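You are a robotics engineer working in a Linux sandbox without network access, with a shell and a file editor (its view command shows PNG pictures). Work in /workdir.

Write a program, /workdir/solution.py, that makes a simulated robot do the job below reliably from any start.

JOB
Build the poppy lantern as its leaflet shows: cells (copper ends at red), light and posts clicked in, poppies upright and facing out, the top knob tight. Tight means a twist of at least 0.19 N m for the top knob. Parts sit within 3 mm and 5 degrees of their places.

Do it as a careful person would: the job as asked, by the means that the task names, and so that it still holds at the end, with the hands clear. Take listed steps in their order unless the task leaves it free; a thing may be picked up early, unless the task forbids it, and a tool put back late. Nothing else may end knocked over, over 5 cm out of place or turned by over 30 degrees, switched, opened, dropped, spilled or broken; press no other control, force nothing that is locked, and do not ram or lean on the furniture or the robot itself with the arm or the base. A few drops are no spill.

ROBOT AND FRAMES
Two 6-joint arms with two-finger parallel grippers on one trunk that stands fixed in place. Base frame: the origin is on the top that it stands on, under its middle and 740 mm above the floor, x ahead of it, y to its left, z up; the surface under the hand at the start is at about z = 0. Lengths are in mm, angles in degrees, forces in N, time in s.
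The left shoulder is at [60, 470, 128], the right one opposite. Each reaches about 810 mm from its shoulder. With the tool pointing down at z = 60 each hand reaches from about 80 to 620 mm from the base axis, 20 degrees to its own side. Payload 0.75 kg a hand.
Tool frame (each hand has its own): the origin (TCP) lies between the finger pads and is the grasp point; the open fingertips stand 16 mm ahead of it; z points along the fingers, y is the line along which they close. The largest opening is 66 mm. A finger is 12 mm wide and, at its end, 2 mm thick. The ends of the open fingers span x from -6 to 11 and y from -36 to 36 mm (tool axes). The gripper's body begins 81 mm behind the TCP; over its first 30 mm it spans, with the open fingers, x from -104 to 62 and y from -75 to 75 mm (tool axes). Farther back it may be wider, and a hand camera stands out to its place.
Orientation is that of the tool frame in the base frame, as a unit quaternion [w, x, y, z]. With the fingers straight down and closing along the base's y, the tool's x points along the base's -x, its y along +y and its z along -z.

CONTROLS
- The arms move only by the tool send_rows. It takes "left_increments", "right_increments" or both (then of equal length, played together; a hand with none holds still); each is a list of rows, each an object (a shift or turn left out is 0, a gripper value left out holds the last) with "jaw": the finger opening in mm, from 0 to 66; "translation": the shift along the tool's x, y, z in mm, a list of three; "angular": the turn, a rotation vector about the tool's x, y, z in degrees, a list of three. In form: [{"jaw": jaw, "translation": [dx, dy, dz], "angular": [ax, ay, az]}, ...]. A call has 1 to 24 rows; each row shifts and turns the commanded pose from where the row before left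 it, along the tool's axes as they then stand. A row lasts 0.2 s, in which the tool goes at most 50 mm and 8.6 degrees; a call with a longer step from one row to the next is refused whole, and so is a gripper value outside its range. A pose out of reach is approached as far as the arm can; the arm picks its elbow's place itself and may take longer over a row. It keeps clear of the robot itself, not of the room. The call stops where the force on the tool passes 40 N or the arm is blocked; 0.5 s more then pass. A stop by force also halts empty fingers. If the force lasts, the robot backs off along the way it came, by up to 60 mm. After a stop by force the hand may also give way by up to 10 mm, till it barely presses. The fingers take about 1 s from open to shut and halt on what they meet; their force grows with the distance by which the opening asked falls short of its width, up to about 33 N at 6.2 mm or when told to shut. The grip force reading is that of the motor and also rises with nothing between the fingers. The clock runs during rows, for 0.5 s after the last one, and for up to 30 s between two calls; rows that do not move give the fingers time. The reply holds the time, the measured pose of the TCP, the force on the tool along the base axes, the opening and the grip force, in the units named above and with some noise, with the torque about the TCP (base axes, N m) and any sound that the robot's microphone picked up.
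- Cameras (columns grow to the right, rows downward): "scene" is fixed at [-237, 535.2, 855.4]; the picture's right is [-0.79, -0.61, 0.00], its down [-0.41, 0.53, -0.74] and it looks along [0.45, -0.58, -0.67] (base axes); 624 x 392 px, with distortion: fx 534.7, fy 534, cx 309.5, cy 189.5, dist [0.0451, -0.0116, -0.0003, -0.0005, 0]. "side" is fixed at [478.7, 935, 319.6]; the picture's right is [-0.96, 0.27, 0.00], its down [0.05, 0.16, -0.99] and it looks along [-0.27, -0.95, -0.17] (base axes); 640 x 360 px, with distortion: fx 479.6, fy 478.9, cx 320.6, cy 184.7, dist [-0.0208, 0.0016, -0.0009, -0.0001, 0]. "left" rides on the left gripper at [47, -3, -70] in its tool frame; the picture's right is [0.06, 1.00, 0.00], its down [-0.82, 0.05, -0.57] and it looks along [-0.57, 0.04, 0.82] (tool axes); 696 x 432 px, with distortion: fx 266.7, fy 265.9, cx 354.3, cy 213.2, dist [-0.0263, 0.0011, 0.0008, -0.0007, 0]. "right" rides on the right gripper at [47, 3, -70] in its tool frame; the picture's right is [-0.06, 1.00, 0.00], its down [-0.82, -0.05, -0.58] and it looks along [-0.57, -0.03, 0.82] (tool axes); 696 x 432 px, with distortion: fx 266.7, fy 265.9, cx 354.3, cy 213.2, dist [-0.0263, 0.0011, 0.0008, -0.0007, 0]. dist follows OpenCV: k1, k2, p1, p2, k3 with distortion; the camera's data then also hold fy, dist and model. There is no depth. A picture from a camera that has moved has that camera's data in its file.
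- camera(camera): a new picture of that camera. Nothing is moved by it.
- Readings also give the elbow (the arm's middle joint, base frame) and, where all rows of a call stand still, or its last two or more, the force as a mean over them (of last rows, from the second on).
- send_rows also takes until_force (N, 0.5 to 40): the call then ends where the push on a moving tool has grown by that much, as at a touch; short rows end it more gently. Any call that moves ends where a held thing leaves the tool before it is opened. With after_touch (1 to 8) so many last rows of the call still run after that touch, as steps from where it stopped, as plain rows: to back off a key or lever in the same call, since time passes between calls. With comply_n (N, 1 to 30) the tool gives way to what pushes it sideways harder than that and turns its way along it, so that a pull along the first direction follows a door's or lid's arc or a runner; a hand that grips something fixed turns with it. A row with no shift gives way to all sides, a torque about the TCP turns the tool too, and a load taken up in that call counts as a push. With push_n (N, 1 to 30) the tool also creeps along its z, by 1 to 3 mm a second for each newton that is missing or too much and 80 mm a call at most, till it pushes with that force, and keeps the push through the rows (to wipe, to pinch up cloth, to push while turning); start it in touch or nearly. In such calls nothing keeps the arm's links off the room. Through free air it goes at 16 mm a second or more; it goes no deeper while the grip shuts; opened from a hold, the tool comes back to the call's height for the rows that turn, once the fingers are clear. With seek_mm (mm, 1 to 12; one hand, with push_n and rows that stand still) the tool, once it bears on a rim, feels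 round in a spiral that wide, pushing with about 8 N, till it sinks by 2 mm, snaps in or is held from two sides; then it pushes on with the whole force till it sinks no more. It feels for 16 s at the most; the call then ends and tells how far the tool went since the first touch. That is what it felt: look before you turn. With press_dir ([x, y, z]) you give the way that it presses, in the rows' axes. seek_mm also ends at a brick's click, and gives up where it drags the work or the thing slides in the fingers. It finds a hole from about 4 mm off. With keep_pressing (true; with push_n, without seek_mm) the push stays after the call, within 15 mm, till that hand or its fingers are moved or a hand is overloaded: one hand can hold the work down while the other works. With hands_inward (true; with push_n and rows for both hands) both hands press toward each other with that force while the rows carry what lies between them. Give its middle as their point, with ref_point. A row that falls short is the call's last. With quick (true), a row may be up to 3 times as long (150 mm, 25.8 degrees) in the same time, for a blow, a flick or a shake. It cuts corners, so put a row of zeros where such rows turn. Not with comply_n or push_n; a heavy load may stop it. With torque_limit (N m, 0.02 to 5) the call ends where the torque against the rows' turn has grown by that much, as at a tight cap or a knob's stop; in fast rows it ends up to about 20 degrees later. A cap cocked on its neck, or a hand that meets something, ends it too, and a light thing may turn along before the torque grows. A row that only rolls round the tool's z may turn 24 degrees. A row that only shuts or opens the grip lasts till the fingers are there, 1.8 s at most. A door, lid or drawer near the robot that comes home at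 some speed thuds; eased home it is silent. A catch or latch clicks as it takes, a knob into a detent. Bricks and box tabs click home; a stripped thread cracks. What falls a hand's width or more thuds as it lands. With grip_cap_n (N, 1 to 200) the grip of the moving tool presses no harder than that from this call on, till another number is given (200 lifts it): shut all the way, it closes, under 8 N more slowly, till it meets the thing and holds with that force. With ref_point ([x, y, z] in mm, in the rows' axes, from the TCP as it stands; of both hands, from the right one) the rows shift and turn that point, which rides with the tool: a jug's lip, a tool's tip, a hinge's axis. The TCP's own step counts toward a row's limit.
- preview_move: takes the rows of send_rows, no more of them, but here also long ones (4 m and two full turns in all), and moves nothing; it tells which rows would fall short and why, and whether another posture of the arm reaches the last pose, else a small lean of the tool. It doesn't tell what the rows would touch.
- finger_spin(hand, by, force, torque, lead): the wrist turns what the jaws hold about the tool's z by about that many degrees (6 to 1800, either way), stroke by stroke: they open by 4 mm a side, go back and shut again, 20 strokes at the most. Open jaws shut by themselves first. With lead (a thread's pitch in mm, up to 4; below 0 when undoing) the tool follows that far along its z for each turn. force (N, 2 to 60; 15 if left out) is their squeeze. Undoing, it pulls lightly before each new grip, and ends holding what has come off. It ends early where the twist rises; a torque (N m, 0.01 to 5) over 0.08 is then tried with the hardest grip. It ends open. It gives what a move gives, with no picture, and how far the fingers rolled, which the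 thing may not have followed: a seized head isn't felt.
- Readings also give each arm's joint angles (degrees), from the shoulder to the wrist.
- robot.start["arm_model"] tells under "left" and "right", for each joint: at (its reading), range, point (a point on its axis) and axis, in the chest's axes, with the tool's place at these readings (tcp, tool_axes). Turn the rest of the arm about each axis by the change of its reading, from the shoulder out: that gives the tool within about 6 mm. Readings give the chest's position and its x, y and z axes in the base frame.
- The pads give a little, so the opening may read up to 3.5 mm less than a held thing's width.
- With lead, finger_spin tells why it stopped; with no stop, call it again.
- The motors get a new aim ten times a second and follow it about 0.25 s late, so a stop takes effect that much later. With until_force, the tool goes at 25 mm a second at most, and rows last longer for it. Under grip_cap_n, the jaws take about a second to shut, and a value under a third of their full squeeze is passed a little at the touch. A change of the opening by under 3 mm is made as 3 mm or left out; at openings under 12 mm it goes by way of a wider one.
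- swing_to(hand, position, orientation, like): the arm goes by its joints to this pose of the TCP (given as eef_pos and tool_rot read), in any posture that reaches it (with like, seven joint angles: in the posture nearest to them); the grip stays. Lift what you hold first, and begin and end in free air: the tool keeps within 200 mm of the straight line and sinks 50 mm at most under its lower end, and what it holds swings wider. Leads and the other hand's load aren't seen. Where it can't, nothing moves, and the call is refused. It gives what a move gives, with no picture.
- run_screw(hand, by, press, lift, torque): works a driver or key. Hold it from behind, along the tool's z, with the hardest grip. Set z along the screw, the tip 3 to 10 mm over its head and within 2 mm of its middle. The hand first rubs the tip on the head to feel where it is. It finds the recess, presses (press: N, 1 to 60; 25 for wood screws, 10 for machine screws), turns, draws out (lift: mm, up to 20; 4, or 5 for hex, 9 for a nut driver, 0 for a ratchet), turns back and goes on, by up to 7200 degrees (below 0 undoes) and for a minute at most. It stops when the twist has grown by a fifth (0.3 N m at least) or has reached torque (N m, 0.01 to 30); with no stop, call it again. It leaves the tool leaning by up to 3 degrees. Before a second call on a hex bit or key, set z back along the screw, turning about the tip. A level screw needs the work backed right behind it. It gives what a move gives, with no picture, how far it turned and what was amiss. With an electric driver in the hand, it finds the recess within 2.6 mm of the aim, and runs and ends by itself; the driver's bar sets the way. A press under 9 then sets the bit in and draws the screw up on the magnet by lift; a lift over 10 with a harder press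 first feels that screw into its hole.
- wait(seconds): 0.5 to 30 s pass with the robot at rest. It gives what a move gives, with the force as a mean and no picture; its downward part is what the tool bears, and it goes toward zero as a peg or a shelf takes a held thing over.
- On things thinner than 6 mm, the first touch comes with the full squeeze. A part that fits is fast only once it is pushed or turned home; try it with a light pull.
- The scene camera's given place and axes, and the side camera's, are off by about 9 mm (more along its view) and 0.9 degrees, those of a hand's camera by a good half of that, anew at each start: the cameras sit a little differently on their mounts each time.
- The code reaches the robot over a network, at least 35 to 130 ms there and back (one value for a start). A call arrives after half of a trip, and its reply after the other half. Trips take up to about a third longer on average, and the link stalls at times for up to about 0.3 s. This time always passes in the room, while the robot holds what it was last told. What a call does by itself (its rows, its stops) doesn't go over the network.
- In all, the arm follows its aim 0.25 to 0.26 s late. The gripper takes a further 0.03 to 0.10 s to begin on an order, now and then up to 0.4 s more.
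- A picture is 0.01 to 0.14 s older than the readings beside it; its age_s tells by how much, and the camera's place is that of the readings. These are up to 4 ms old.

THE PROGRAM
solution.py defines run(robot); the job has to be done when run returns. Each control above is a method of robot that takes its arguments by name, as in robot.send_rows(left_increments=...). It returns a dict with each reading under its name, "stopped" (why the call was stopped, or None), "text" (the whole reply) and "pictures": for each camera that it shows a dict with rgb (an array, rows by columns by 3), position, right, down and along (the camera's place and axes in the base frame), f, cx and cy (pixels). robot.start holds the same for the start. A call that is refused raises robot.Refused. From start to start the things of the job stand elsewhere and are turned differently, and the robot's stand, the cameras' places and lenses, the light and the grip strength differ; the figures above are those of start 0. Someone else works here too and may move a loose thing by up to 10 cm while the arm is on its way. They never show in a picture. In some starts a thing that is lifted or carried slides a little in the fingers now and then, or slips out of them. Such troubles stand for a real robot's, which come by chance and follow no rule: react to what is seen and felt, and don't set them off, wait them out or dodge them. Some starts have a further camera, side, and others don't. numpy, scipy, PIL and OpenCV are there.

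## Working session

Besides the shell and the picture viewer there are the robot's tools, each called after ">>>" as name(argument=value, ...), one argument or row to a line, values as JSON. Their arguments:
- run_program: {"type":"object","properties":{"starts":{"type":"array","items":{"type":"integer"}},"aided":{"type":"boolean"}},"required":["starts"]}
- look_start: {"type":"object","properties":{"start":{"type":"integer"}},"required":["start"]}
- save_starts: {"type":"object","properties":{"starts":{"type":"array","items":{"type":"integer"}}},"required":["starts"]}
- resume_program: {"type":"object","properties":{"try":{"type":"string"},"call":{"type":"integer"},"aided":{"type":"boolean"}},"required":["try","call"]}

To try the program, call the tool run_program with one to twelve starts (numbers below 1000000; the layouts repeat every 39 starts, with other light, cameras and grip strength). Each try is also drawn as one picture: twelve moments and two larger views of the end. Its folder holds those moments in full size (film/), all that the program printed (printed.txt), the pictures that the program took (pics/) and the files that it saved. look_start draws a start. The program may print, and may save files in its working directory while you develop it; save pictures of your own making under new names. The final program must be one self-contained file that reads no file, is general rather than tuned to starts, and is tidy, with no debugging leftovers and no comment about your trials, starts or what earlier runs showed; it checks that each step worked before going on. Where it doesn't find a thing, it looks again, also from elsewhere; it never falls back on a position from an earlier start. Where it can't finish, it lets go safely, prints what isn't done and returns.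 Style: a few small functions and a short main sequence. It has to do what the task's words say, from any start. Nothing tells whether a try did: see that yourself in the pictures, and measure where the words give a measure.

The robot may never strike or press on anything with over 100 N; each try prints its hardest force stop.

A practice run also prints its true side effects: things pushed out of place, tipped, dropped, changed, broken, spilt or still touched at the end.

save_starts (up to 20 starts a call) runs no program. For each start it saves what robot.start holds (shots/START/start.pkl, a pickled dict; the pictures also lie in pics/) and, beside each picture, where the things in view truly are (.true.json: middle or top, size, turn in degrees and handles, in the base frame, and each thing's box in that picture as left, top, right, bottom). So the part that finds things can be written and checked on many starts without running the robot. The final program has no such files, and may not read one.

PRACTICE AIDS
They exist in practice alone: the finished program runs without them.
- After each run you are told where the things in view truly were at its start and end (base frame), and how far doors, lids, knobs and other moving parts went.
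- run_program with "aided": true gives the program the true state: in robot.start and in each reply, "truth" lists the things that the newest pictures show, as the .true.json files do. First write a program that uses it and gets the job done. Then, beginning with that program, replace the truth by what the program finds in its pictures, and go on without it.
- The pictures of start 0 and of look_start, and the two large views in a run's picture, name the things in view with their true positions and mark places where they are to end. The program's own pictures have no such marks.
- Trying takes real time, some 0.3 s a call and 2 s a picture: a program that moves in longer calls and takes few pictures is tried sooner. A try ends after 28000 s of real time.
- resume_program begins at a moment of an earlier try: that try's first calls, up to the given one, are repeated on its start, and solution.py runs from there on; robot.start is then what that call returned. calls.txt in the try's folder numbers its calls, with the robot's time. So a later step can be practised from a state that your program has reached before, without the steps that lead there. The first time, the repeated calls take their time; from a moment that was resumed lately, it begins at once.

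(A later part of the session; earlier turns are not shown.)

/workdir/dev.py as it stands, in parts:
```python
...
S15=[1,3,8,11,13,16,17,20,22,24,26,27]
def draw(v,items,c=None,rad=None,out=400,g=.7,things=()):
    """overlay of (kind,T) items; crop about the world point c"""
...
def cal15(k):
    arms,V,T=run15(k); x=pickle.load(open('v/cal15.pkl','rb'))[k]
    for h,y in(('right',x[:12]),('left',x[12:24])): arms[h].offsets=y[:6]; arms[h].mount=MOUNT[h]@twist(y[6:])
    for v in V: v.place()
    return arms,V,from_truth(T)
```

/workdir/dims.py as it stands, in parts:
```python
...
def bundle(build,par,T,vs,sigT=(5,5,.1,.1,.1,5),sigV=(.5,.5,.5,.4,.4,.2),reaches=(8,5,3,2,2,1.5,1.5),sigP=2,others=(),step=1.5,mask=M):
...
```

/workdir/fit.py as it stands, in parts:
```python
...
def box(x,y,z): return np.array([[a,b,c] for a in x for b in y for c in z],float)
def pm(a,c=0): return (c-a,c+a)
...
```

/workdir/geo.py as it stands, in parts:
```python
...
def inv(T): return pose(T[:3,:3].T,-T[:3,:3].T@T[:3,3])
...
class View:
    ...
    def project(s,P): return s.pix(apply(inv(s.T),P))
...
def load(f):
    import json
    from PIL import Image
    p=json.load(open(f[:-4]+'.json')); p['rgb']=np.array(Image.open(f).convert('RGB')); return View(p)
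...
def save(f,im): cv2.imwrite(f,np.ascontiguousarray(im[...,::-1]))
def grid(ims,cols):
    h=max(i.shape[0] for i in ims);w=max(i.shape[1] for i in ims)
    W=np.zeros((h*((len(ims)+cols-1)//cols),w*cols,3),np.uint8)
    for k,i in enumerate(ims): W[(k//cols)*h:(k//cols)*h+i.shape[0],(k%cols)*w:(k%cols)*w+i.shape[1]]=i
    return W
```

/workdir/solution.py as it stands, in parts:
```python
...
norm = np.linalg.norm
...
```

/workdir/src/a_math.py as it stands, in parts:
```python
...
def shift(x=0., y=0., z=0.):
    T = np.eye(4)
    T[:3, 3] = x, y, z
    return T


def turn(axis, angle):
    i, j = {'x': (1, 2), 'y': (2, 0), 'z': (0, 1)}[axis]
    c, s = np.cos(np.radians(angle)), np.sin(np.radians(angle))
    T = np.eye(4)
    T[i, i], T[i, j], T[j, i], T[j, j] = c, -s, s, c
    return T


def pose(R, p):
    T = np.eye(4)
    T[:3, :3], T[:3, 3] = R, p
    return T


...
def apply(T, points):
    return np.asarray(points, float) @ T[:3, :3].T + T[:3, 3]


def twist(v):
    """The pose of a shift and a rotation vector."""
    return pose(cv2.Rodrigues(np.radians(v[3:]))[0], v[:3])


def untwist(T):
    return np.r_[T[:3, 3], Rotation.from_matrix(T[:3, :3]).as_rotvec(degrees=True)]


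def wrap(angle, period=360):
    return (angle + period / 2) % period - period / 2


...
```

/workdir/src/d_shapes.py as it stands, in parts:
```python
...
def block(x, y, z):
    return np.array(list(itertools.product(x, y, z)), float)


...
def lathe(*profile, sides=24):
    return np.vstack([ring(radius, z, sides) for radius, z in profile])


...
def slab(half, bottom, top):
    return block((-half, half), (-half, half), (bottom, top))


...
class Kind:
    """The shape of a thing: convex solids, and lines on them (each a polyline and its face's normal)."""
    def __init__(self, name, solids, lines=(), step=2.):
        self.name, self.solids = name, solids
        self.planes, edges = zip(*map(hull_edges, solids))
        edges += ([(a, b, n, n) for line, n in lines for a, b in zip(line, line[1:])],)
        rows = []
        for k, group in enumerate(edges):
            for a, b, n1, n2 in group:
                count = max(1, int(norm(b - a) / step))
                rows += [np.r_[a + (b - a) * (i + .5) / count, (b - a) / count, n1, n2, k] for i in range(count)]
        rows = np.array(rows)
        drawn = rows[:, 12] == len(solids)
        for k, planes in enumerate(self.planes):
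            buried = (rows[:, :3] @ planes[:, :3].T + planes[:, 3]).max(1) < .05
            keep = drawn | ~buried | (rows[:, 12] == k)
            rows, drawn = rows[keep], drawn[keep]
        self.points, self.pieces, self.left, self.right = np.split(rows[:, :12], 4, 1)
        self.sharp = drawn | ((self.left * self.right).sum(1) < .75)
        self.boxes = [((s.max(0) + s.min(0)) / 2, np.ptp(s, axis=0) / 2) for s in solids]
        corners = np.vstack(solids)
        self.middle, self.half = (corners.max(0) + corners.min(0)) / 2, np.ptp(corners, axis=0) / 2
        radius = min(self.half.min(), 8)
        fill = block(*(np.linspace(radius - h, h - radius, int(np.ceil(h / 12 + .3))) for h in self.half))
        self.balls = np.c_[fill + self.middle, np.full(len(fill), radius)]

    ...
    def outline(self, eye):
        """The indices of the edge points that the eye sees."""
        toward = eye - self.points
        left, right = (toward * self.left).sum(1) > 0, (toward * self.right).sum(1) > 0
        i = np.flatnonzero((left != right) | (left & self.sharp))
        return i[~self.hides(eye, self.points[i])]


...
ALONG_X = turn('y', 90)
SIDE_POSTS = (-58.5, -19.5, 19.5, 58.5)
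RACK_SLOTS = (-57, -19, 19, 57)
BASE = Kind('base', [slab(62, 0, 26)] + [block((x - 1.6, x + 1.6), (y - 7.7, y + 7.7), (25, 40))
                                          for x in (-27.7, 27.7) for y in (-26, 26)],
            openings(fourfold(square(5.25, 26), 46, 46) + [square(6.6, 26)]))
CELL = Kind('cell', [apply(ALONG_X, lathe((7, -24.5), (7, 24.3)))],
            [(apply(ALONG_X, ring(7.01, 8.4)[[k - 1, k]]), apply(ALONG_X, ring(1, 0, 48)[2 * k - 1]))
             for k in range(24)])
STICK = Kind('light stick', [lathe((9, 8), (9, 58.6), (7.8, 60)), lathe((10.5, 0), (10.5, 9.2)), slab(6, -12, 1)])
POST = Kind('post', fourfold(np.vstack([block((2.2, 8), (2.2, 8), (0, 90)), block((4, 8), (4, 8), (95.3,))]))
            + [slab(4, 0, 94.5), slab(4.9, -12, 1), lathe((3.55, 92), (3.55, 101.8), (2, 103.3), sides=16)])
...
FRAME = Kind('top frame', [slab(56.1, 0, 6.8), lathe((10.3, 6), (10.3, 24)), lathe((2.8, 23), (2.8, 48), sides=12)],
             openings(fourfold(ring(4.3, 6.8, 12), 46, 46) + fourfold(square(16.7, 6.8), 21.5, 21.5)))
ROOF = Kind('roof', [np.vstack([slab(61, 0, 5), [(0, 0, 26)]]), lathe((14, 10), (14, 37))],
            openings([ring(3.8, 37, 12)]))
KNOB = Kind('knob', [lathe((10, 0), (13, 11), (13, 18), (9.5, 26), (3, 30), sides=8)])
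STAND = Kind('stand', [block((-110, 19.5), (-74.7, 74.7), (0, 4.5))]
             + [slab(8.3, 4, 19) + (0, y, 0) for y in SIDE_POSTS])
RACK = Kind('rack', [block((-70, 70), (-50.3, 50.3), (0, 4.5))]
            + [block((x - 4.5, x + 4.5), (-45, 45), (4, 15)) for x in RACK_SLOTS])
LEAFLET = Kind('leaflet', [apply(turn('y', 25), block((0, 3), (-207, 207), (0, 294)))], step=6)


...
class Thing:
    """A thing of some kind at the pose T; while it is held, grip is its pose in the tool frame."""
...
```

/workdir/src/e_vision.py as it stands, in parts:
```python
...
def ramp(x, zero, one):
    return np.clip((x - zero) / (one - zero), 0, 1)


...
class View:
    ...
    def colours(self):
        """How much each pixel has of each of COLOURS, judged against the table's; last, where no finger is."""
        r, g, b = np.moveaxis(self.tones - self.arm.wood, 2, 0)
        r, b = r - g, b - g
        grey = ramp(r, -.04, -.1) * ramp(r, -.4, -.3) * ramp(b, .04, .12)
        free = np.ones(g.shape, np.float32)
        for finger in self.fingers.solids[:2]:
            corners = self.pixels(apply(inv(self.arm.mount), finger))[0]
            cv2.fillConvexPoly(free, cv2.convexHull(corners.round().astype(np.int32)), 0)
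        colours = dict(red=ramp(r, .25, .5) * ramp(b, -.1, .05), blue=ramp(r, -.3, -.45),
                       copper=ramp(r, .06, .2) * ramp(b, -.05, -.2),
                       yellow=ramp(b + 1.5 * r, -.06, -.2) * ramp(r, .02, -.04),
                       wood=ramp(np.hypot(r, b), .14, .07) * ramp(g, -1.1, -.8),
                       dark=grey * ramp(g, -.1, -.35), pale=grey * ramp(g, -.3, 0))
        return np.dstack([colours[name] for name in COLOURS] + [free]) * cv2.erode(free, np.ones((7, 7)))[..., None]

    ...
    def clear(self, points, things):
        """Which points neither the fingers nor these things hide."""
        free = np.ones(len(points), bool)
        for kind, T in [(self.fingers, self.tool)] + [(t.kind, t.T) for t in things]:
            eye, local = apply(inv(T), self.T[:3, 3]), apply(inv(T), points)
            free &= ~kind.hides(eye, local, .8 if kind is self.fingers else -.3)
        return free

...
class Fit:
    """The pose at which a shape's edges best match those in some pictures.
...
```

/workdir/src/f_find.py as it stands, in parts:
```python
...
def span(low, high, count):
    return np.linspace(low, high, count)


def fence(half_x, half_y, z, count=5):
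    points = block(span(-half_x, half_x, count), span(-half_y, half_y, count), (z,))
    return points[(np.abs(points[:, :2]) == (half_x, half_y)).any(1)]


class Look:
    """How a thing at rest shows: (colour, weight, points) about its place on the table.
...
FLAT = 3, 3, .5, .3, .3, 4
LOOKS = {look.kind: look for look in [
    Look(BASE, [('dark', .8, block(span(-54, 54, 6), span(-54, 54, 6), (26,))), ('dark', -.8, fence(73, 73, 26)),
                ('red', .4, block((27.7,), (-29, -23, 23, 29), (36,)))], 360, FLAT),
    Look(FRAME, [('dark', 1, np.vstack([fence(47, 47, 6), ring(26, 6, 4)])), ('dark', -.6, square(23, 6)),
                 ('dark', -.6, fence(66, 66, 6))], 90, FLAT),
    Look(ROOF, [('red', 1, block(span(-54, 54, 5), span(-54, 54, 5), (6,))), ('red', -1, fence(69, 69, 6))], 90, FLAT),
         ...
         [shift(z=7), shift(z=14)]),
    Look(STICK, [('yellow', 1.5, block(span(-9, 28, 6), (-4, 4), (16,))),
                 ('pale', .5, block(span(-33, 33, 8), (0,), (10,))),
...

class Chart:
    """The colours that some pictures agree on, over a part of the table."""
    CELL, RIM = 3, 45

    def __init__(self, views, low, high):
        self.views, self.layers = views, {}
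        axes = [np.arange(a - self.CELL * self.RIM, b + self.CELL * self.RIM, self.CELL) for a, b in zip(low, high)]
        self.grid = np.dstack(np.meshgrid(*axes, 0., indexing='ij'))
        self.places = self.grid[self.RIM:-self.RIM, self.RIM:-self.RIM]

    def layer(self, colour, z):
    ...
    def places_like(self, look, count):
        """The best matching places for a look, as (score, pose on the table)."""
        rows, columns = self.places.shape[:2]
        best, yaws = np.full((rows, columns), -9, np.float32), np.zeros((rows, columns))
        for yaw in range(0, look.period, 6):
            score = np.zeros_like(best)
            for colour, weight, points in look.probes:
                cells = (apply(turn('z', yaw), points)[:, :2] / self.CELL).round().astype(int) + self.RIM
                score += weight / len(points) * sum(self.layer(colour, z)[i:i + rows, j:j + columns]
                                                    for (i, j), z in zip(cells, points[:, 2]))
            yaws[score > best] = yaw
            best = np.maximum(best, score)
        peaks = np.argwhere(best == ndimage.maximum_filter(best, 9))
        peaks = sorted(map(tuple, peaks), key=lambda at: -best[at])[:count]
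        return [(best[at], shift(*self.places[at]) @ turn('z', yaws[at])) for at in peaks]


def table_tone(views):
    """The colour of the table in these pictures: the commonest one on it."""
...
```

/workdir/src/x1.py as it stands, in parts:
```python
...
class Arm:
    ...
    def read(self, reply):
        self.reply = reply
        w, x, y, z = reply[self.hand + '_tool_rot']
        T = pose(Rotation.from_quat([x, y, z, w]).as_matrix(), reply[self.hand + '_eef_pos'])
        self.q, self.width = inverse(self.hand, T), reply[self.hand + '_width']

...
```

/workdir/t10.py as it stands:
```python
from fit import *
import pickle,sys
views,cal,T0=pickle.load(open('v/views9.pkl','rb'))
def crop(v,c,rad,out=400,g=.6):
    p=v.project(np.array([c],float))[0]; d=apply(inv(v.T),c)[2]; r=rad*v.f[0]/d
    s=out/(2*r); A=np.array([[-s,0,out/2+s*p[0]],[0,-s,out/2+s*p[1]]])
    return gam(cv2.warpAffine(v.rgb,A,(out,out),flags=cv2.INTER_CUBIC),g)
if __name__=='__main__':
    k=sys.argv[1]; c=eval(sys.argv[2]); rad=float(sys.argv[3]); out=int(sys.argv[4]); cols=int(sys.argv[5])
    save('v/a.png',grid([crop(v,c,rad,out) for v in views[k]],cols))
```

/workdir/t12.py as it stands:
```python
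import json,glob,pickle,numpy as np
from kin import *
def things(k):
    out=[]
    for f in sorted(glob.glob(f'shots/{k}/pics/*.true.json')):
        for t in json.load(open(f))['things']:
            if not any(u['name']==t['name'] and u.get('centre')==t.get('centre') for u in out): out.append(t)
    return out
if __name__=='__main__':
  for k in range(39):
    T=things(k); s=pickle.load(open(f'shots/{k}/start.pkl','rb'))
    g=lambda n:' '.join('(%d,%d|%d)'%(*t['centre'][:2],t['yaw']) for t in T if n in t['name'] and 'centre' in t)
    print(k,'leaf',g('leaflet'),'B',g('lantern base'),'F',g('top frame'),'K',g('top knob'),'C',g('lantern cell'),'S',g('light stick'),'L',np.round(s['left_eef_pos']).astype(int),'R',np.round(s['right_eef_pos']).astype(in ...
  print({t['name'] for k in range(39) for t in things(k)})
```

```bash
cd /workdir && sed -i 's/CELL, RIM = 3, 45/CELL, RIM = 3, 50/' src/f_find.py && python t24.py 22 && cp v/a.png v/b.png && python t24.py
```

```text
22  |base 1.13(1,-1) 0.59x |top f 0.95(3,-1) 0.56x |roof 0.99(3,-2) 0.61x |knob 0.93(2,0) 0.68x |cell 0.99(3,-1) 0.85(8,1) 0.49x |light 0.88x 0.86(5,3) |post 0.68(1,0) 0.65(1,0) 0.61(3,0) 0.57x 0.54(3,0) |stand 1.36(6,1) 0.98x |rack 0.56(4,1) 0.51x 2
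1  |base 1.14(2,-1) 0.60x |top f 0.96(2,-4) 0.58x |roof 0.99(0,1) 0.61x |knob 0.95(2,0) 0.68x |cell 1.03(6,0) 0.83(8,-2) 0.72x |light 1.19(11,0) 1.04x |post 0.72(0,0) 0.66x 0.66(5,0) 0.60x 0.58(4,0) |stand 1.36(4,3) 0.99x |rack 0.53x 0.53(2,3) 1
3  |base 1.11(2,0) 0.62x |top f 0.98(1,-4) 0.58x |roof 0.98(2,1) 0.41x |knob 0.91(2,0) 0.69x |cell 0.98(2,-3) 0.86(7,2) 0.49(19,68) |light 0.95(4,0) 0.90x |post 0.73(4,0) 0.68(2,0) 0.66x 0.65x 0.59(4,0) |stand 1.33(2,3) 1.04x |rack 0.62(1,-2) 0.52x 1
8  |base 1.11(1,1) 0.59x |top f 0.98(2,-3) 0.58x |roof 0.99(1,0) 0.41x |knob 0.86(2,0) 0.72x |cell 0.95(2,0) 0.83(7,-3) 0.48x |light 1.06(3,-8) 0.86x |post 0.68(4,0) 0.68(6,0) 0.64x 0.62x 0.60(2,0) |stand 1.33(3,2) 1.02x |rack 0.56(3,1) 0.52x 1
11  |base 1.14(2,0) 0.60x |top f 0.95(1,-4) 0.55x |roof 0.98(2,-2) 0.60x |knob 0.94(1,0) 0.60x |cell 1.03(3,-3) 0.84(8,0) 0.50x |light 1.18(5,-2) 0.75x |post 0.66(4,0) 0.66x 0.65(2,0) 0.64x 0.64(3,0) |stand 1.31(1,-5) 0.94x |rack 0.56(6,1) 0.46x 1
13  |base 1.12(2,1) 0.65x |top f 0.95(1,6) 0.56x |roof 0.98(2,-1) 0.41x |knob 0.95(5,0) 0.63x |cell 1.00(4,1) 0.91(7,0) 0.49x |light 1.06(4,0) 0.91x |post 0.80(2,0) 0.74(4,0) 0.72(5,0) 0.71(1,0) 0.59x |stand 1.38(4,0) 1.05x |rack 0.61(1,-1) 0.53x 1
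16  |base 1.16(1,0) 0.68x |top f 0.98(4,0) 0.56x |roof 0.99(1,2) 0.61x |knob 0.92(4,0) 0.68x |cell 1.07(2,0) 0.91(5,6) 0.49x |light 0.91(4,-1) 0.60x |post 0.82(7,0) 0.66(4,0) 0.65(5,0) 0.62x 0.56(5,0) |stand 1.39(5,0) 1.04x |rack 0.60(2,-2) 0.50x 1
17  |base 1.11(0,-1) 0.61x |top f 0.98(1,-4) 0.57x |roof 0.99(0,2) 0.61x |knob 0.89(2,0) 0.67x |cell 0.94(3,5) 0.69(7,1) 0.48x |light 1.38(2,-1) 1.22x |post 0.70(3,0) 0.65x 0.63(2,0) 0.61x 0.59(2,0) |stand 1.25(4,-2) 0.93x |rack 0.56(4,-1) 0.41x 1
20  |base 1.14(2,-2) 0.62x |top f 0.78(3,6) 0.51x |roof 0.99(3,0) 0.61x |knob 0.90(2,0) 0.71x |cell 0.95(1,-3) 0.78(10,4) 0.67x |light 1.09(6,1) 0.97x |post 0.74x 0.73(0,0) 0.65(6,0) 0.64(0,0) 0.58(12,0) |stand 1.36(7,0) 1.10x |rack 0.60(1,-1) 0.55x 1
22  |base 1.13(1,-1) 0.59x |top f 0.95(3,-1) 0.56x |roof 0.99(3,-2) 0.61x |knob 0.93(2,0) 0.68x |cell 0.99(3,-1) 0.85(8,1) 0.49x |light 0.88x 0.86(5,3) |post 0.68(1,0) 0.65(1,0) 0.61(3,0) 0.57x 0.54(3,0) |stand 1.36(6,1) 0.98x |rack 0.56(4,1) 0.51x 1
24  |base 1.13(1,-1) 0.63x |top f 0.97(1,-4) 0.57x |roof 0.99(1,2) 0.61x |knob 0.94(1,0) 0.68x |cell 0.99(2,-3) 0.83(8,5) 0.49x |light 1.05(7,-1) 0.93x |post 0.70(1,0) 0.65(1,0) 0.65x 0.64(6,0) 0.64(2,0) |stand 1.37(4,0) 1.01x |rack 0.56x 0.54(4,0) 1
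26  |base 1.13(1,0) 0.61x |top f 0.96(1,-3) 0.55x |roof 0.99(2,1) 0.61x |knob 0.92(7,0) 0.72x |cell 1.05(4,0) 1.02(2,-2) 0.50x |light 0.99x 0.95x |post 0.76(5,0) 0.70(2,0) 0.68(1,0) 0.62(4,0) 0.62x |stand 1.39(3,-1) 1.03x |rack 0.58(1,2) 0.53x 1
27  |base 1.13(1,-2) 0.63x |top f 0.95(1,2) 0.56x |roof 0.99(1,-4) 0.42x |knob 0.91(0,0) 0.69x |cell 1.05(4,1) 0.99(6,4) 0.50x |light 1.13(3,2) 1.00x |post 0.81(3,0) 0.76(4,0) 0.76(3,0) 0.72(3,0) 0.60x |stand 1.44(3,-1) 1.05x |rack 0.57(1,1) 0.53x 1
```

View /workdir/v/b.png

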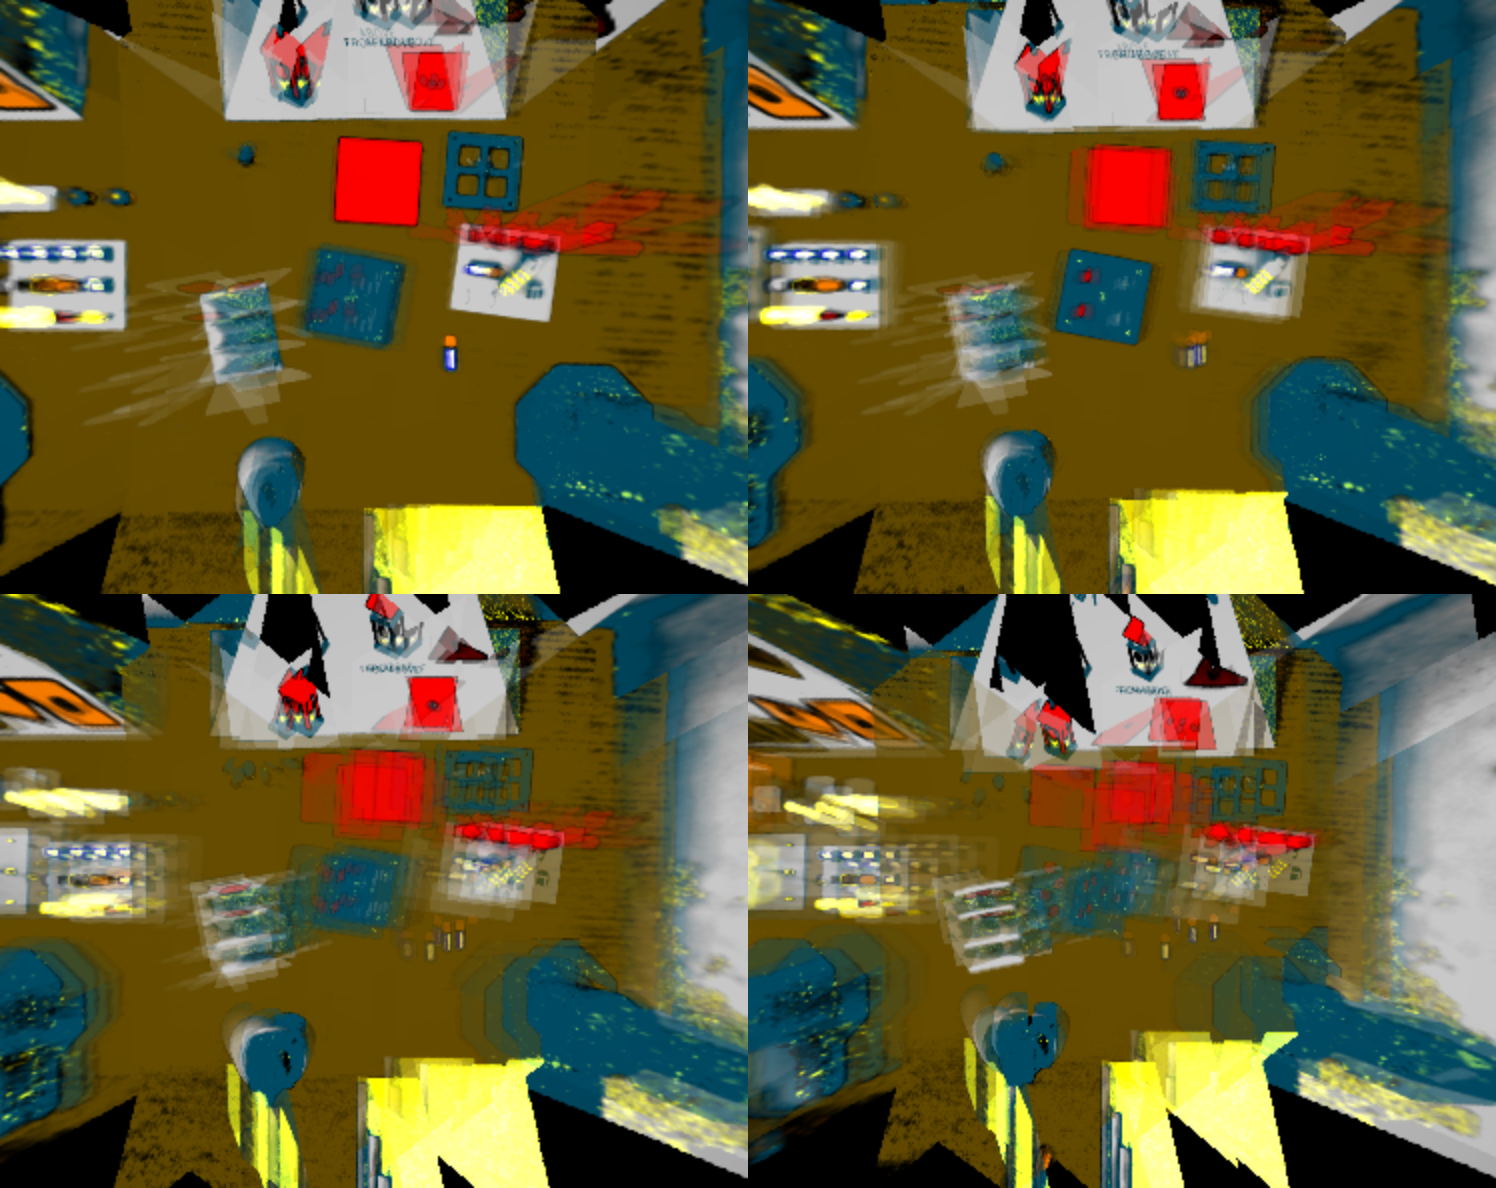

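```bash
cd /workdir && python - <<'E'
s=open('src/e_vision.py').read()
s=s.replace("yellow=ramp(b + 1.5 * r, -.06, -.2) * ramp(r, .02, -.04),","yellow=ramp(b + 1.5 * r, -.06, -.2) * ramp(r, .02, -.04) * ramp(g, -.2, .1),")
open('src/e_vision.py','w').write(s)
s=open('src/d_shapes.py').read()
s=s.replace("LEAFLET = Kind('leaflet', [apply(turn('y', 25), block((0, 3), (-207, 207), (0, 294)))], step=6)\n",
"LEAFLET = Kind('leaflet', [block((0, 3), (-211, 211), (0, 294))], step=6)\nWALL = Kind('wall', [block((-500, 900), (-80, 0), (0, 900))], step=999)\n")
s=s.replace("SIDE_POSTS","POST_SOCKETS")
open('src/d_shapes.py','w').write(s)
s=open('src/f_find.py').read().replace("SIDE_POSTS","POST_SOCKETS")
a=s.index("    Look(STICK"); b=s.index("class Chart")
s=s[:a]+'''    Look(STICK, [('yellow', 1.5, block(span(-18, 18, 6), (-4, 4), (16,))),
                 ('pale', .4, block(span(-24, 24, 7), (0,), (10,))),
                 ('yellow', -1, np.vstack([block((-33, 33), (0,), (16,)), block((-10, 10), (-16, 16), (16,))]))],
         180, (3, 3, 3, 4, 5, 12), [shift(z=z) @ turn('y', lie) @ turn('z', a) @ shift(z=-32)
                                    for z in (10, 15) for lie in (-91, 91) for a in (0, 45)]),
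    Look(STAND, [('pale', 1, block(span(-102, -22, 4), span(-66, 66, 5), (6,))),
                 ('pale', -1, fence(74, 84, 6) - (45, 0, 0)), ('red', .3, block((0,), POST_SOCKETS, (60,)))], 360, FLAT),
    Look(RACK, [('pale', .3, fence(64, 45, 6)), ('pale', 1, block(RACK_SLOTS, (-34, 0, 34), (95,))),
                ('wood', -1, fence(60, 42, 6)), ('pale', -.5, fence(85, 62, 6)),
                ('pale', -.7, block((-76, -38, 0, 38, 76), (-34, 34), (95,)))], 180, FLAT),
    Look(LEAFLET, [('pale', 1, block((9,), span(-204, 204, 15), (6,))), ('pale', -1, block((-8,), span(-190, 190, 9), (6,))),
                   ('pale', -.3, block((6,), (-220, 220), (6,)))], 360, (3, 5, 1, .3, 1, 2), [turn('y', 25)])]}


'''+s[b:]
s=s.replace("CELL, RIM = 3, 50","CELL, RIM = 3, 75")
s=s.replace("for yaw in range(0, look.period, 6):","for yaw in range(0, look.period, 4):")
s+='''def best_views(kind, T, views, things, count=4):
    """The pictures that show most of a shape."""
    return sorted(views, key=lambda view: -view.outline(kind, T, things)[2].sum())[:count]


def best_fit(kind, guesses, spread, views, things=(), shaken=0, **options):
    """The best fit from these guesses, each also shaken a few times by its spread."""
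    rng = np.random.default_rng(0)
    guesses = [*guesses] + [T @ twist(.6 * rng.normal(0, spread)) for T in guesses for _ in range(shaken)]
    return max((Fit(kind, T, spread, views, things, **options) for T in guesses),
               key=lambda fit: fit.score * min(1, fit.seen / 30))


def find(kind, chart, things, count=1):
    """Up to count things of this kind in the chart's pictures, apart from those known."""
    look, found = LOOKS[kind], []
    for match, place in chart.places_like(look, count + 2):
        if match > .5:
            guesses = [place @ rest for rest in look.rests]
            views = best_views(kind, guesses[0], chart.views, things)
            fit = best_fit(kind, guesses, look.spread, views, things, shaken=4 // len(guesses))
            found.append((match + fit.score, Thing(kind, fit.T)))
            DEBUG.append((kind, match, fit.score, fit.T))
    chosen = []
    for merit, thing in sorted(found, key=lambda pair: -pair[0]):
        if merit > 1.1 and all(norm(thing.middle - t.middle) > 14 for t in things + chosen):
            chosen.append(thing)
    return chosen[:count]


def table_edge(chart):
    """The y at which the table ends on the right."""
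    x, y = chart.grid[:, 0, 0], chart.grid[0, :, 1]
    wood = chart.layer('wood', 0)[(x > 200) & (x < 480)].mean(0)
    return y[np.argmin(np.cumsum(wood[y < -450] - .25))]


DEBUG = []


'''
open('src/f_find.py','w').write(s)
E
cat > t24.py <<'E'
from dev import *
TH15=pickle.load(open('v/th15.pkl','rb'))
for k in map(int,sys.argv[1:]) if sys.argv[1:] else S15:
    arms,V,TH=cal15(k); t0=time.time()
    for t,(n,T) in zip(TH,TH15[k]): t.T=T
    sv=[v for v in V if v.tag=='survey']
    for a in arms.values(): a.wood=table_tone([v for v in sv if v.arm is a])
    C=Chart(sv,(-30,-620),(600,260)); s=''; known=[]
    for kind in (BASE,STAND,RACK,ROOF,FRAME,LEAFLET,KNOB,CELL,STICK):
        tr=[t for t in TH if t.kind is kind]; DEBUG.clear(); F=find(kind,C,known,max(1,len(tr))); known+=F; s+=' |'+kind.name[:5]
        for t in F:
            if not tr: s+=str(untwist(t.T).round()); continue
            e=min((untwist(inv(u.T)@t.T) for u in tr),key=lambda e:norm(e[:3])); s+='(%d,%d)'%(norm(e[:3]),wrap(e[5],{STICK:90,KNOB:45}.get(kind,LOOKS[kind].period)))
        s+=''.join(' %d/%d'%(100*d[1],100*d[2]) for d in sorted(DEBUG,key=lambda d:-d[1]-d[2])[:len(F)+1])
    print(k,s,table_edge(C),round(time.time()-t0))
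E
python t24.py
```

```text
1  |base(0,0) 111/72 60/31 |stand(0,0) 116/65 84/45 |rack(0,0) 82/55 51/46 |roof(0,0) 99/72 60/35 |top f(0,0) 95/70 58/37 |leafl[ 488. -191.   -1.   -0.   26.   -0.] 99/63 81/42 |knob(0,1) 94/52 67/30 |cell(3,6)(0,0) 102/63 83/72 71/55 |light(8,-1) 103/66 70/37 -731.0 10
3  |base(0,0) 112/71 63/35 |stand(0,0) 116/63 83/43 |rack(1,0) 79/56 52/27 |roof(0,0) 97/66 |top f(0,0) 98/62 58/29 |leafl[ 482. -138.   -2.    0.   28.    0.] 99/67 84/32 |knob(1,12) 91/47 68/28 |cell(2,0)(0,0) 97/65 85/69 |light(5,3) 89/50 73/42 -677.0 9
8  |base(0,0) 110/67 59/31 |stand(0,0) 115/62 84/39 |rack(1,0) 85/53 53/26 |roof(0,0) 99/63 |top f(0,0) 97/60 60/31 |leafl[ 484. -134.   -2.    0.   27.    0.] 99/64 78/33 |knob(1,-12) 86/46 71/23 |cell(0,0)(0,0) 97/66 82/66 |light(0,-1) 94/59 70/46 -674.0 8
11  |base(0,0) 114/72 61/39 |stand(0,0) 112/65 80/37 |rack(1,0) 90/53 59/31 |roof(0,0) 98/66 60/35 |top f(0,0) 95/68 55/38 |leafl[481. -61.  -2.   0.  27.  -1.] 97/67 90/47 |knob(0,5) 94/53 59/47 |cell(0,0) 103/73 86/71 |light(1,0) 102/62 -584.0 10
13  |base(0,0) 111/74 64/35 |stand(0,0) 120/64 88/43 |rack(0,0) 78/52 |roof(0,0) 99/66 60/31 |top f(0,0) 95/68 53/35 |leafl[528. -25.  -4.  -0.  25.  -0.] 98/57 79/44 |knob(4,-10) 95/50 63/41 |cell(0,0)(0,0) 100/72 90/72 |light(0,0) 94/68 -575.0 9
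16  |base(0,0) 115/73 67/32 |stand(0,0) 119/62 89/41 |rack(0,0) 84/46 |roof(0,0) 99/69 60/38 |top f(0,0) 98/67 56/35 |leafl[488. -94.  -1.  -0.  26.  -0.] 99/60 85/40 |knob(3,10) 92/44 68/24 |cell(0,0)(3,5) 107/73 90/70 |light(2,1) 83/56 -629.0 9
17  |base(0,0) 112/74 60/36 |stand(0,0) 107/66 76/48 |rack(0,0) 81/56 54/35 |roof(0,0) 99/70 60/44 |top f(0,0) 98/70 56/40 |leafl[481. -47.  -3.  -0.  26.  -1.] 99/68 84/44 |knob(0,-5) 89/55 66/35 |cell(2,6) 97/56 68/69 |light(10,-2) 123/54 -581.0 9
20  |base(0,0) 113/69 62/30 |stand(0,0) 115/61 89/41 |rack(1,0) 85/50 56/43 |roof(0,0) 99/70 60/32 |top f(0,0) 78/63 51/34 |leafl[ 534. -189.   -1.    0.   25.   -0.] 98/61 75/32 |knob(1,0) 89/48 63/38 |cell(0,0)(1,0) 95/67 78/66 66/56 |light(0,0) 86/65 75/46 -731.0 9
22  |base(0,0) 114/69 59/33 |stand(0,0) 117/61 84/39 |rack(0,0) 86/52 50/26 |roof(0,0) 98/67 60/33 |top f(1,0) 95/65 54/30 |leafl[ 531. -137.   -2.   -1.   25.   -0.] 98/49 77/35 |knob(1,0) 92/49 68/38 |cell(0,0)(0,0) 99/70 85/68 |light(1,21) 77/56 75/47 -683.0 9
24  |base(0,0) 113/69 62/34 |stand(0,0) 116/66 86/39 |rack(0,0) 81/50 54/36 |roof(0,0) 99/65 60/30 |top f(0,0) 96/66 57/30 |leafl[529. -25.  -3.  -0.  26.   0.] 98/61 77/42 |knob(0,1) 93/44 68/26 |cell(1,0)(0,0) 99/63 82/70 |light(8,-2) 93/56 -578.0 9
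26  |base(0,0) 113/74 62/34 |stand(1,0) 120/64 90/44 |rack(3,0) 85/52 56/37 |roof(0,0) 98/68 60/40 |top f(0,0) 96/70 56/38 |leafl[527. -85.  -1.   0.  26.   0.] 98/61 69/38 |knob(7,4) 92/47 71/28 |cell(0,0)(0,0) 102/75 105/67 |light(36,39) 85/59 -629.0 10
27  |base(0,0) 113/73 62/34 |stand(0,0) 125/63 93/42 |rack(2,0) 82/55 50/39 |roof(0,0) 99/66 |top f(0,0) 94/69 53/33 |leafl[527. -95.  -1.   0.  27.  -0.] 98/67 89/33 |knob(1,0) 91/48 69/33 |cell(3,0)(5,0) 106/76 101/68 |light(4,-6) 104/64 -629.0 9
```

```bash
cd /workdir && sed -i 's/all(norm(thing.middle - t.middle) > 14 for t in things + chosen)/all(norm(thing.middle - t.middle) > 12 for t in things + chosen if t.kind is kind)/' src/f_find.py && cat > t25.py <<'E'
from dev import *
TH15=pickle.load(open('v/th15.pkl','rb'));A=[]
for k in (1,17,24,26,3,22):
    arms,V,TH=cal15(k); t0=time.time()
    sv=[v for v in V if v.tag=='survey']
    for a in arms.values(): a.wood=table_tone([v for v in sv if v.arm is a])
    C=Chart(sv,(-30,-620),(600,260)); oth=[t for t in TH if t.kind is not STICK]
    t=find(STICK,C,oth)[0]; print(k,t.middle,[u.middle for u in TH if u.kind is STICK])
    A+=[draw(v,[(STICK,t.T)],t.middle,55,260,things=oth) for v in best_views(STICK,t.T,sv,oth,3)]
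save('v/a.png',grid(A,6))
E
python t25.py
```

```text
1 [ 142.08 -131.11    8.68] [array([ 137., -133.,   10.])]
17 [  10.88 -121.2     7.01] [array([  25., -118.,   10.])]
24 [162.51   2.48  12.64] [array([159.,   8.,  10.])]
26 [ 196.66 -276.98   12.38] [array([ 198., -278.,   14.])]
3 [ 431.98 -434.04    8.24] [array([ 433., -436.,   10.])]
22 [ 294.8  -366.43   14.28] [array([ 294., -368.,   16.])]
```

View /workdir/v/a.png

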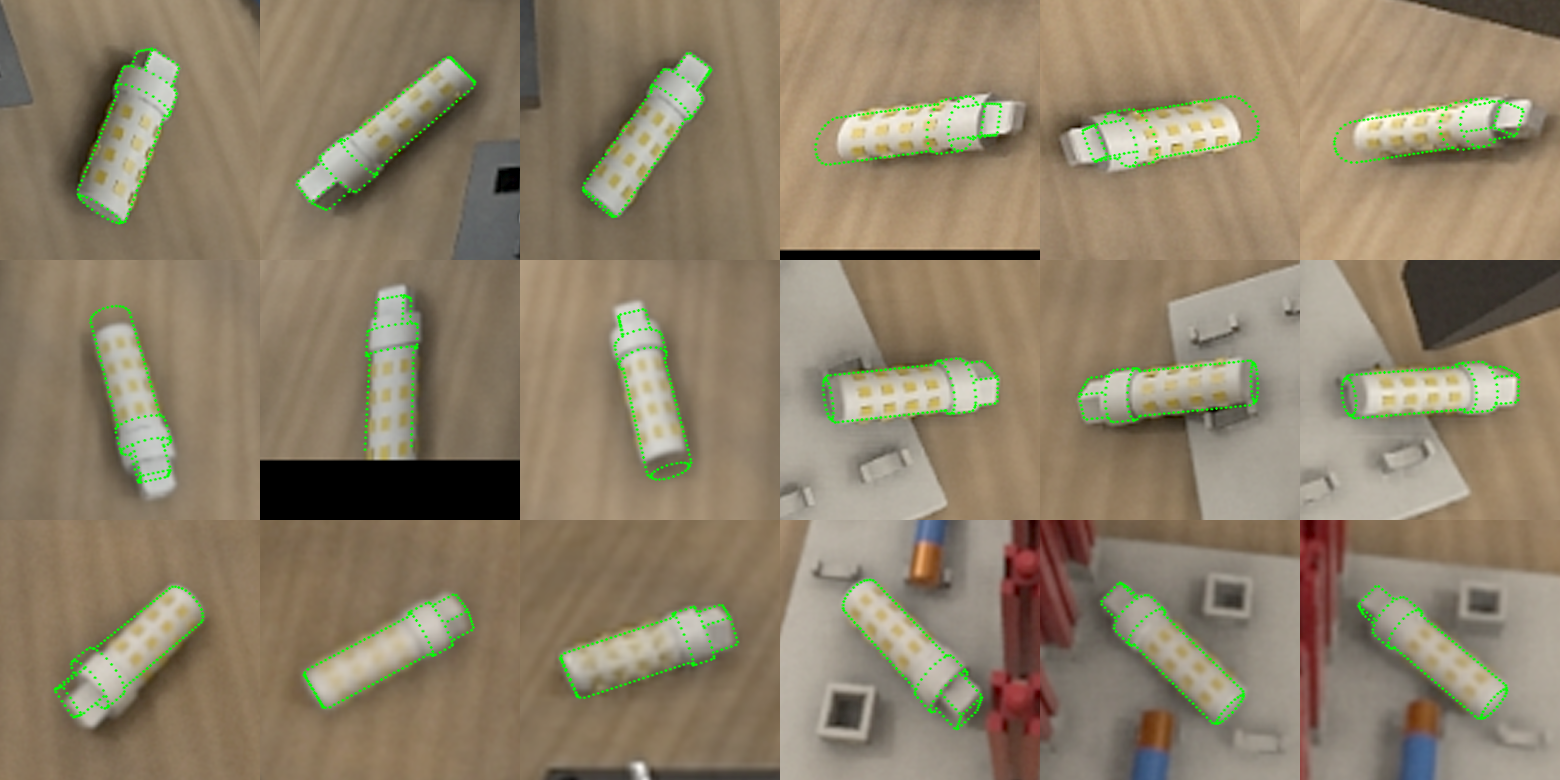

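```bash
cd /workdir && cat > t16.py <<'E'
from dims import *
def stick(r,top,cr,c1,f,f0,ch):
    return [lathe([(r,c1-1),(r,top-ch),(r-ch,top)]),lathe([(cr,0),(cr,c1)]),box(pm(f),pm(f),(f0,1))],[]
vs=views['r_stick']
T=pose(rot('z',-140)@rot('y',92),[408,-213,9.7])@pose(p=[0,0,-23])
sh,Ts=bundle(stick,dict(r=9,top=60,cr=10.5,c1=9,f=6,f0=-12,ch=1.2),T,vs,sigT=(.5,3,3,3,.5,15),reaches=(4,3,2,2,1.5,1.5),sigP=.5)
A=[]
a,z=np.meshgrid(np.radians(np.arange(90,270,.5)),np.arange(0,62,.15)); P=np.stack([9.6*np.cos(a),9.6*np.sin(a),z],-1)
for v,T in zip(vs,Ts):
    uv=v.project(apply(T,P)).astype(np.float32); im=cv2.remap(v.rgb,uv[...,0],uv[...,1],cv2.INTER_CUBIC).copy()
    for k in range(0,360,60): im[:,k]=0
    for k in range(0,62,10): im[int(k/.15)]=0
    A.append(gam(im,.8))
save('v/a.png',grid(A,3))
E
python t16.py
```

```text
score 0.62 r=8.99(0.04) top=59.63(0.21) cr=10.56(0.07) c1=8.89(0.15) f=5.99(0.05) f0=-11.71(0.11) ch=1.16(0.12) pose [ 0.43  0.3   0.13  0.24 -0.4   0.12] views [0.18 0.12 0.29 0.14 0.16 0.01]
```

View /workdir/v/a.png

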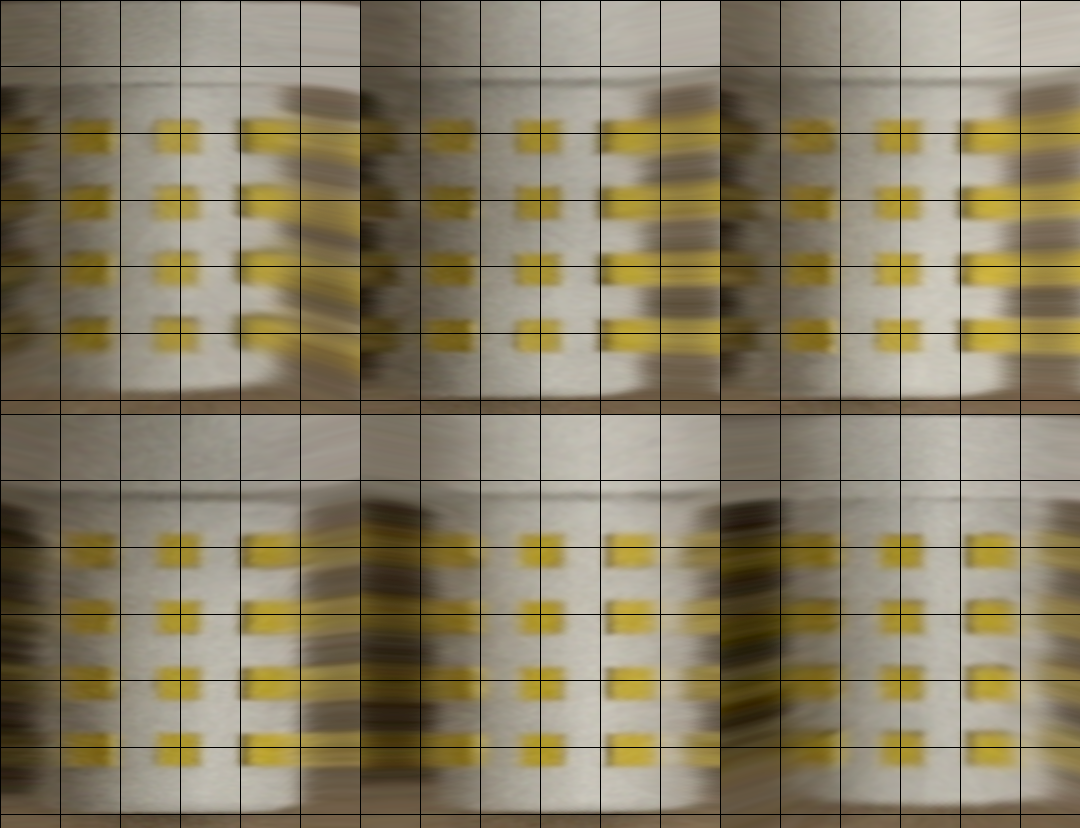

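```bash
cd /workdir && cat > t16.py <<'E'
from dims import *
def stick(r,top,cr,c0,c1,f,f0,ch,z0,cl,cw,cR):
    S=[lathe([(r,c1-1),(r,top-ch),(r-ch,top)]),lathe([(cr,c0),(cr,c1)]),box(pm(f),pm(f),(f0,1))]
    L=[]; dz=10
    for k in range(4):
        for a in range(8):
            T=pose(rot('z',45*a))
            L.append((apply(T,[[cR,-cw,z0+dz*k-cl],[cR,cw,z0+dz*k-cl],[cR,cw,z0+dz*k+cl],[cR,-cw,z0+dz*k+cl]]),T[:3,0]))
    return S,L
vs=views['r_stick']
T=pose(rot('z',-140)@rot('y',92),[408,-213,9.7])@pose(p=[0.4,.3,-23])
sh,Ts=bundle(stick,dict(r=9,top=60,cr=10.5,c0=0,c1=12,f=6,f0=-12,ch=1.2,z0=20.4,cl=2.5,cw=1.8,cR=9.7),T,vs,sigT=(.5,1,1,1,.5,5),reaches=(3,2,2,1.5,1.5),sigP=.5)
E
python t16.py
python - <<'E'
s=open('/workdir/src/d_shapes.py').read()
a=s.index("STICK = Kind"); b=s.index("POST = Kind")
s=s[:a]+'''CHIP = np.array([(9.7, -1.8, -2.5), (9.7, 1.8, -2.5), (9.7, 1.8, 2.5), (9.7, -1.8, 2.5), (9.7, -1.8, -2.5)])
STICK = Kind('light stick', [lathe((9, 8), (9, 58.7), (7.8, 59.8)), lathe((10.5, 0), (10.5, 12)), slab(6, -11.8, 1)],
             [(apply(turn('z', a) @ shift(z=z + .3), CHIP), turn('z', a)[:3, 0])
              for a in range(0, 360, 45) for z in (20, 30, 40, 50)])
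'''+s[b:]
s=s.replace("""        i = np.flatnonzero((left != right) | (left & self.sharp))""","""        facing = (toward * self.left).sum(1) > .4 * norm(toward, axis=1)
        i = np.flatnonzero((left != right) | (left & self.sharp) | (facing & self.drawn))""")
s=s.replace("self.sharp = drawn | ((self.left * self.right).sum(1) < .75)","self.drawn, self.sharp = drawn, (self.left * self.right).sum(1) < .75")
open('/workdir/src/d_shapes.py','w').write(s)
s=open('/workdir/src/f_find.py').read()
s=s.replace("shift(z=-32)","shift(z=-35)").replace("for a in (0, 45)]),","for a in (0, 22, 45, 67)]),").replace("for z in (10, 15) for lie","for z in (10, 15) for lie")
open('/workdir/src/f_find.py','w').write(s)
E
cd /workdir; python t25.py
```

```text
score 0.64 r=9.07(0.04) top=59.84(0.24) cr=10.59(0.05) c0=-0.05(0.23) c1=11.94(0.23) f=6.01(0.05) f0=-11.77(0.24) ch=1.08(0.12) z0=20.45(0.23) cl=2.69(0.03) cw=1.84(0.03) cR=9.74(0.04) pose [ 0.55 -0.03  0.03  0.26 -0.04  0.49] views [0.22 0.21 0.19 0.05 0.13 0.09]
1 [ 141.67 -131.53    7.98] [array([ 137., -133.,   10.])]
17 [  16.62 -120.6     7.93] [array([  25., -118.,   10.])]
24 [160.24   8.03   8.47] [array([159.,   8.,  10.])]
26 [ 194.51 -277.05   12.24] [array([ 198., -278.,   14.])]
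3 [ 432.15 -433.56    8.19] [array([ 433., -436.,   10.])]
22 [ 294.93 -366.42   14.58] [array([ 294., -368.,   16.])]
```

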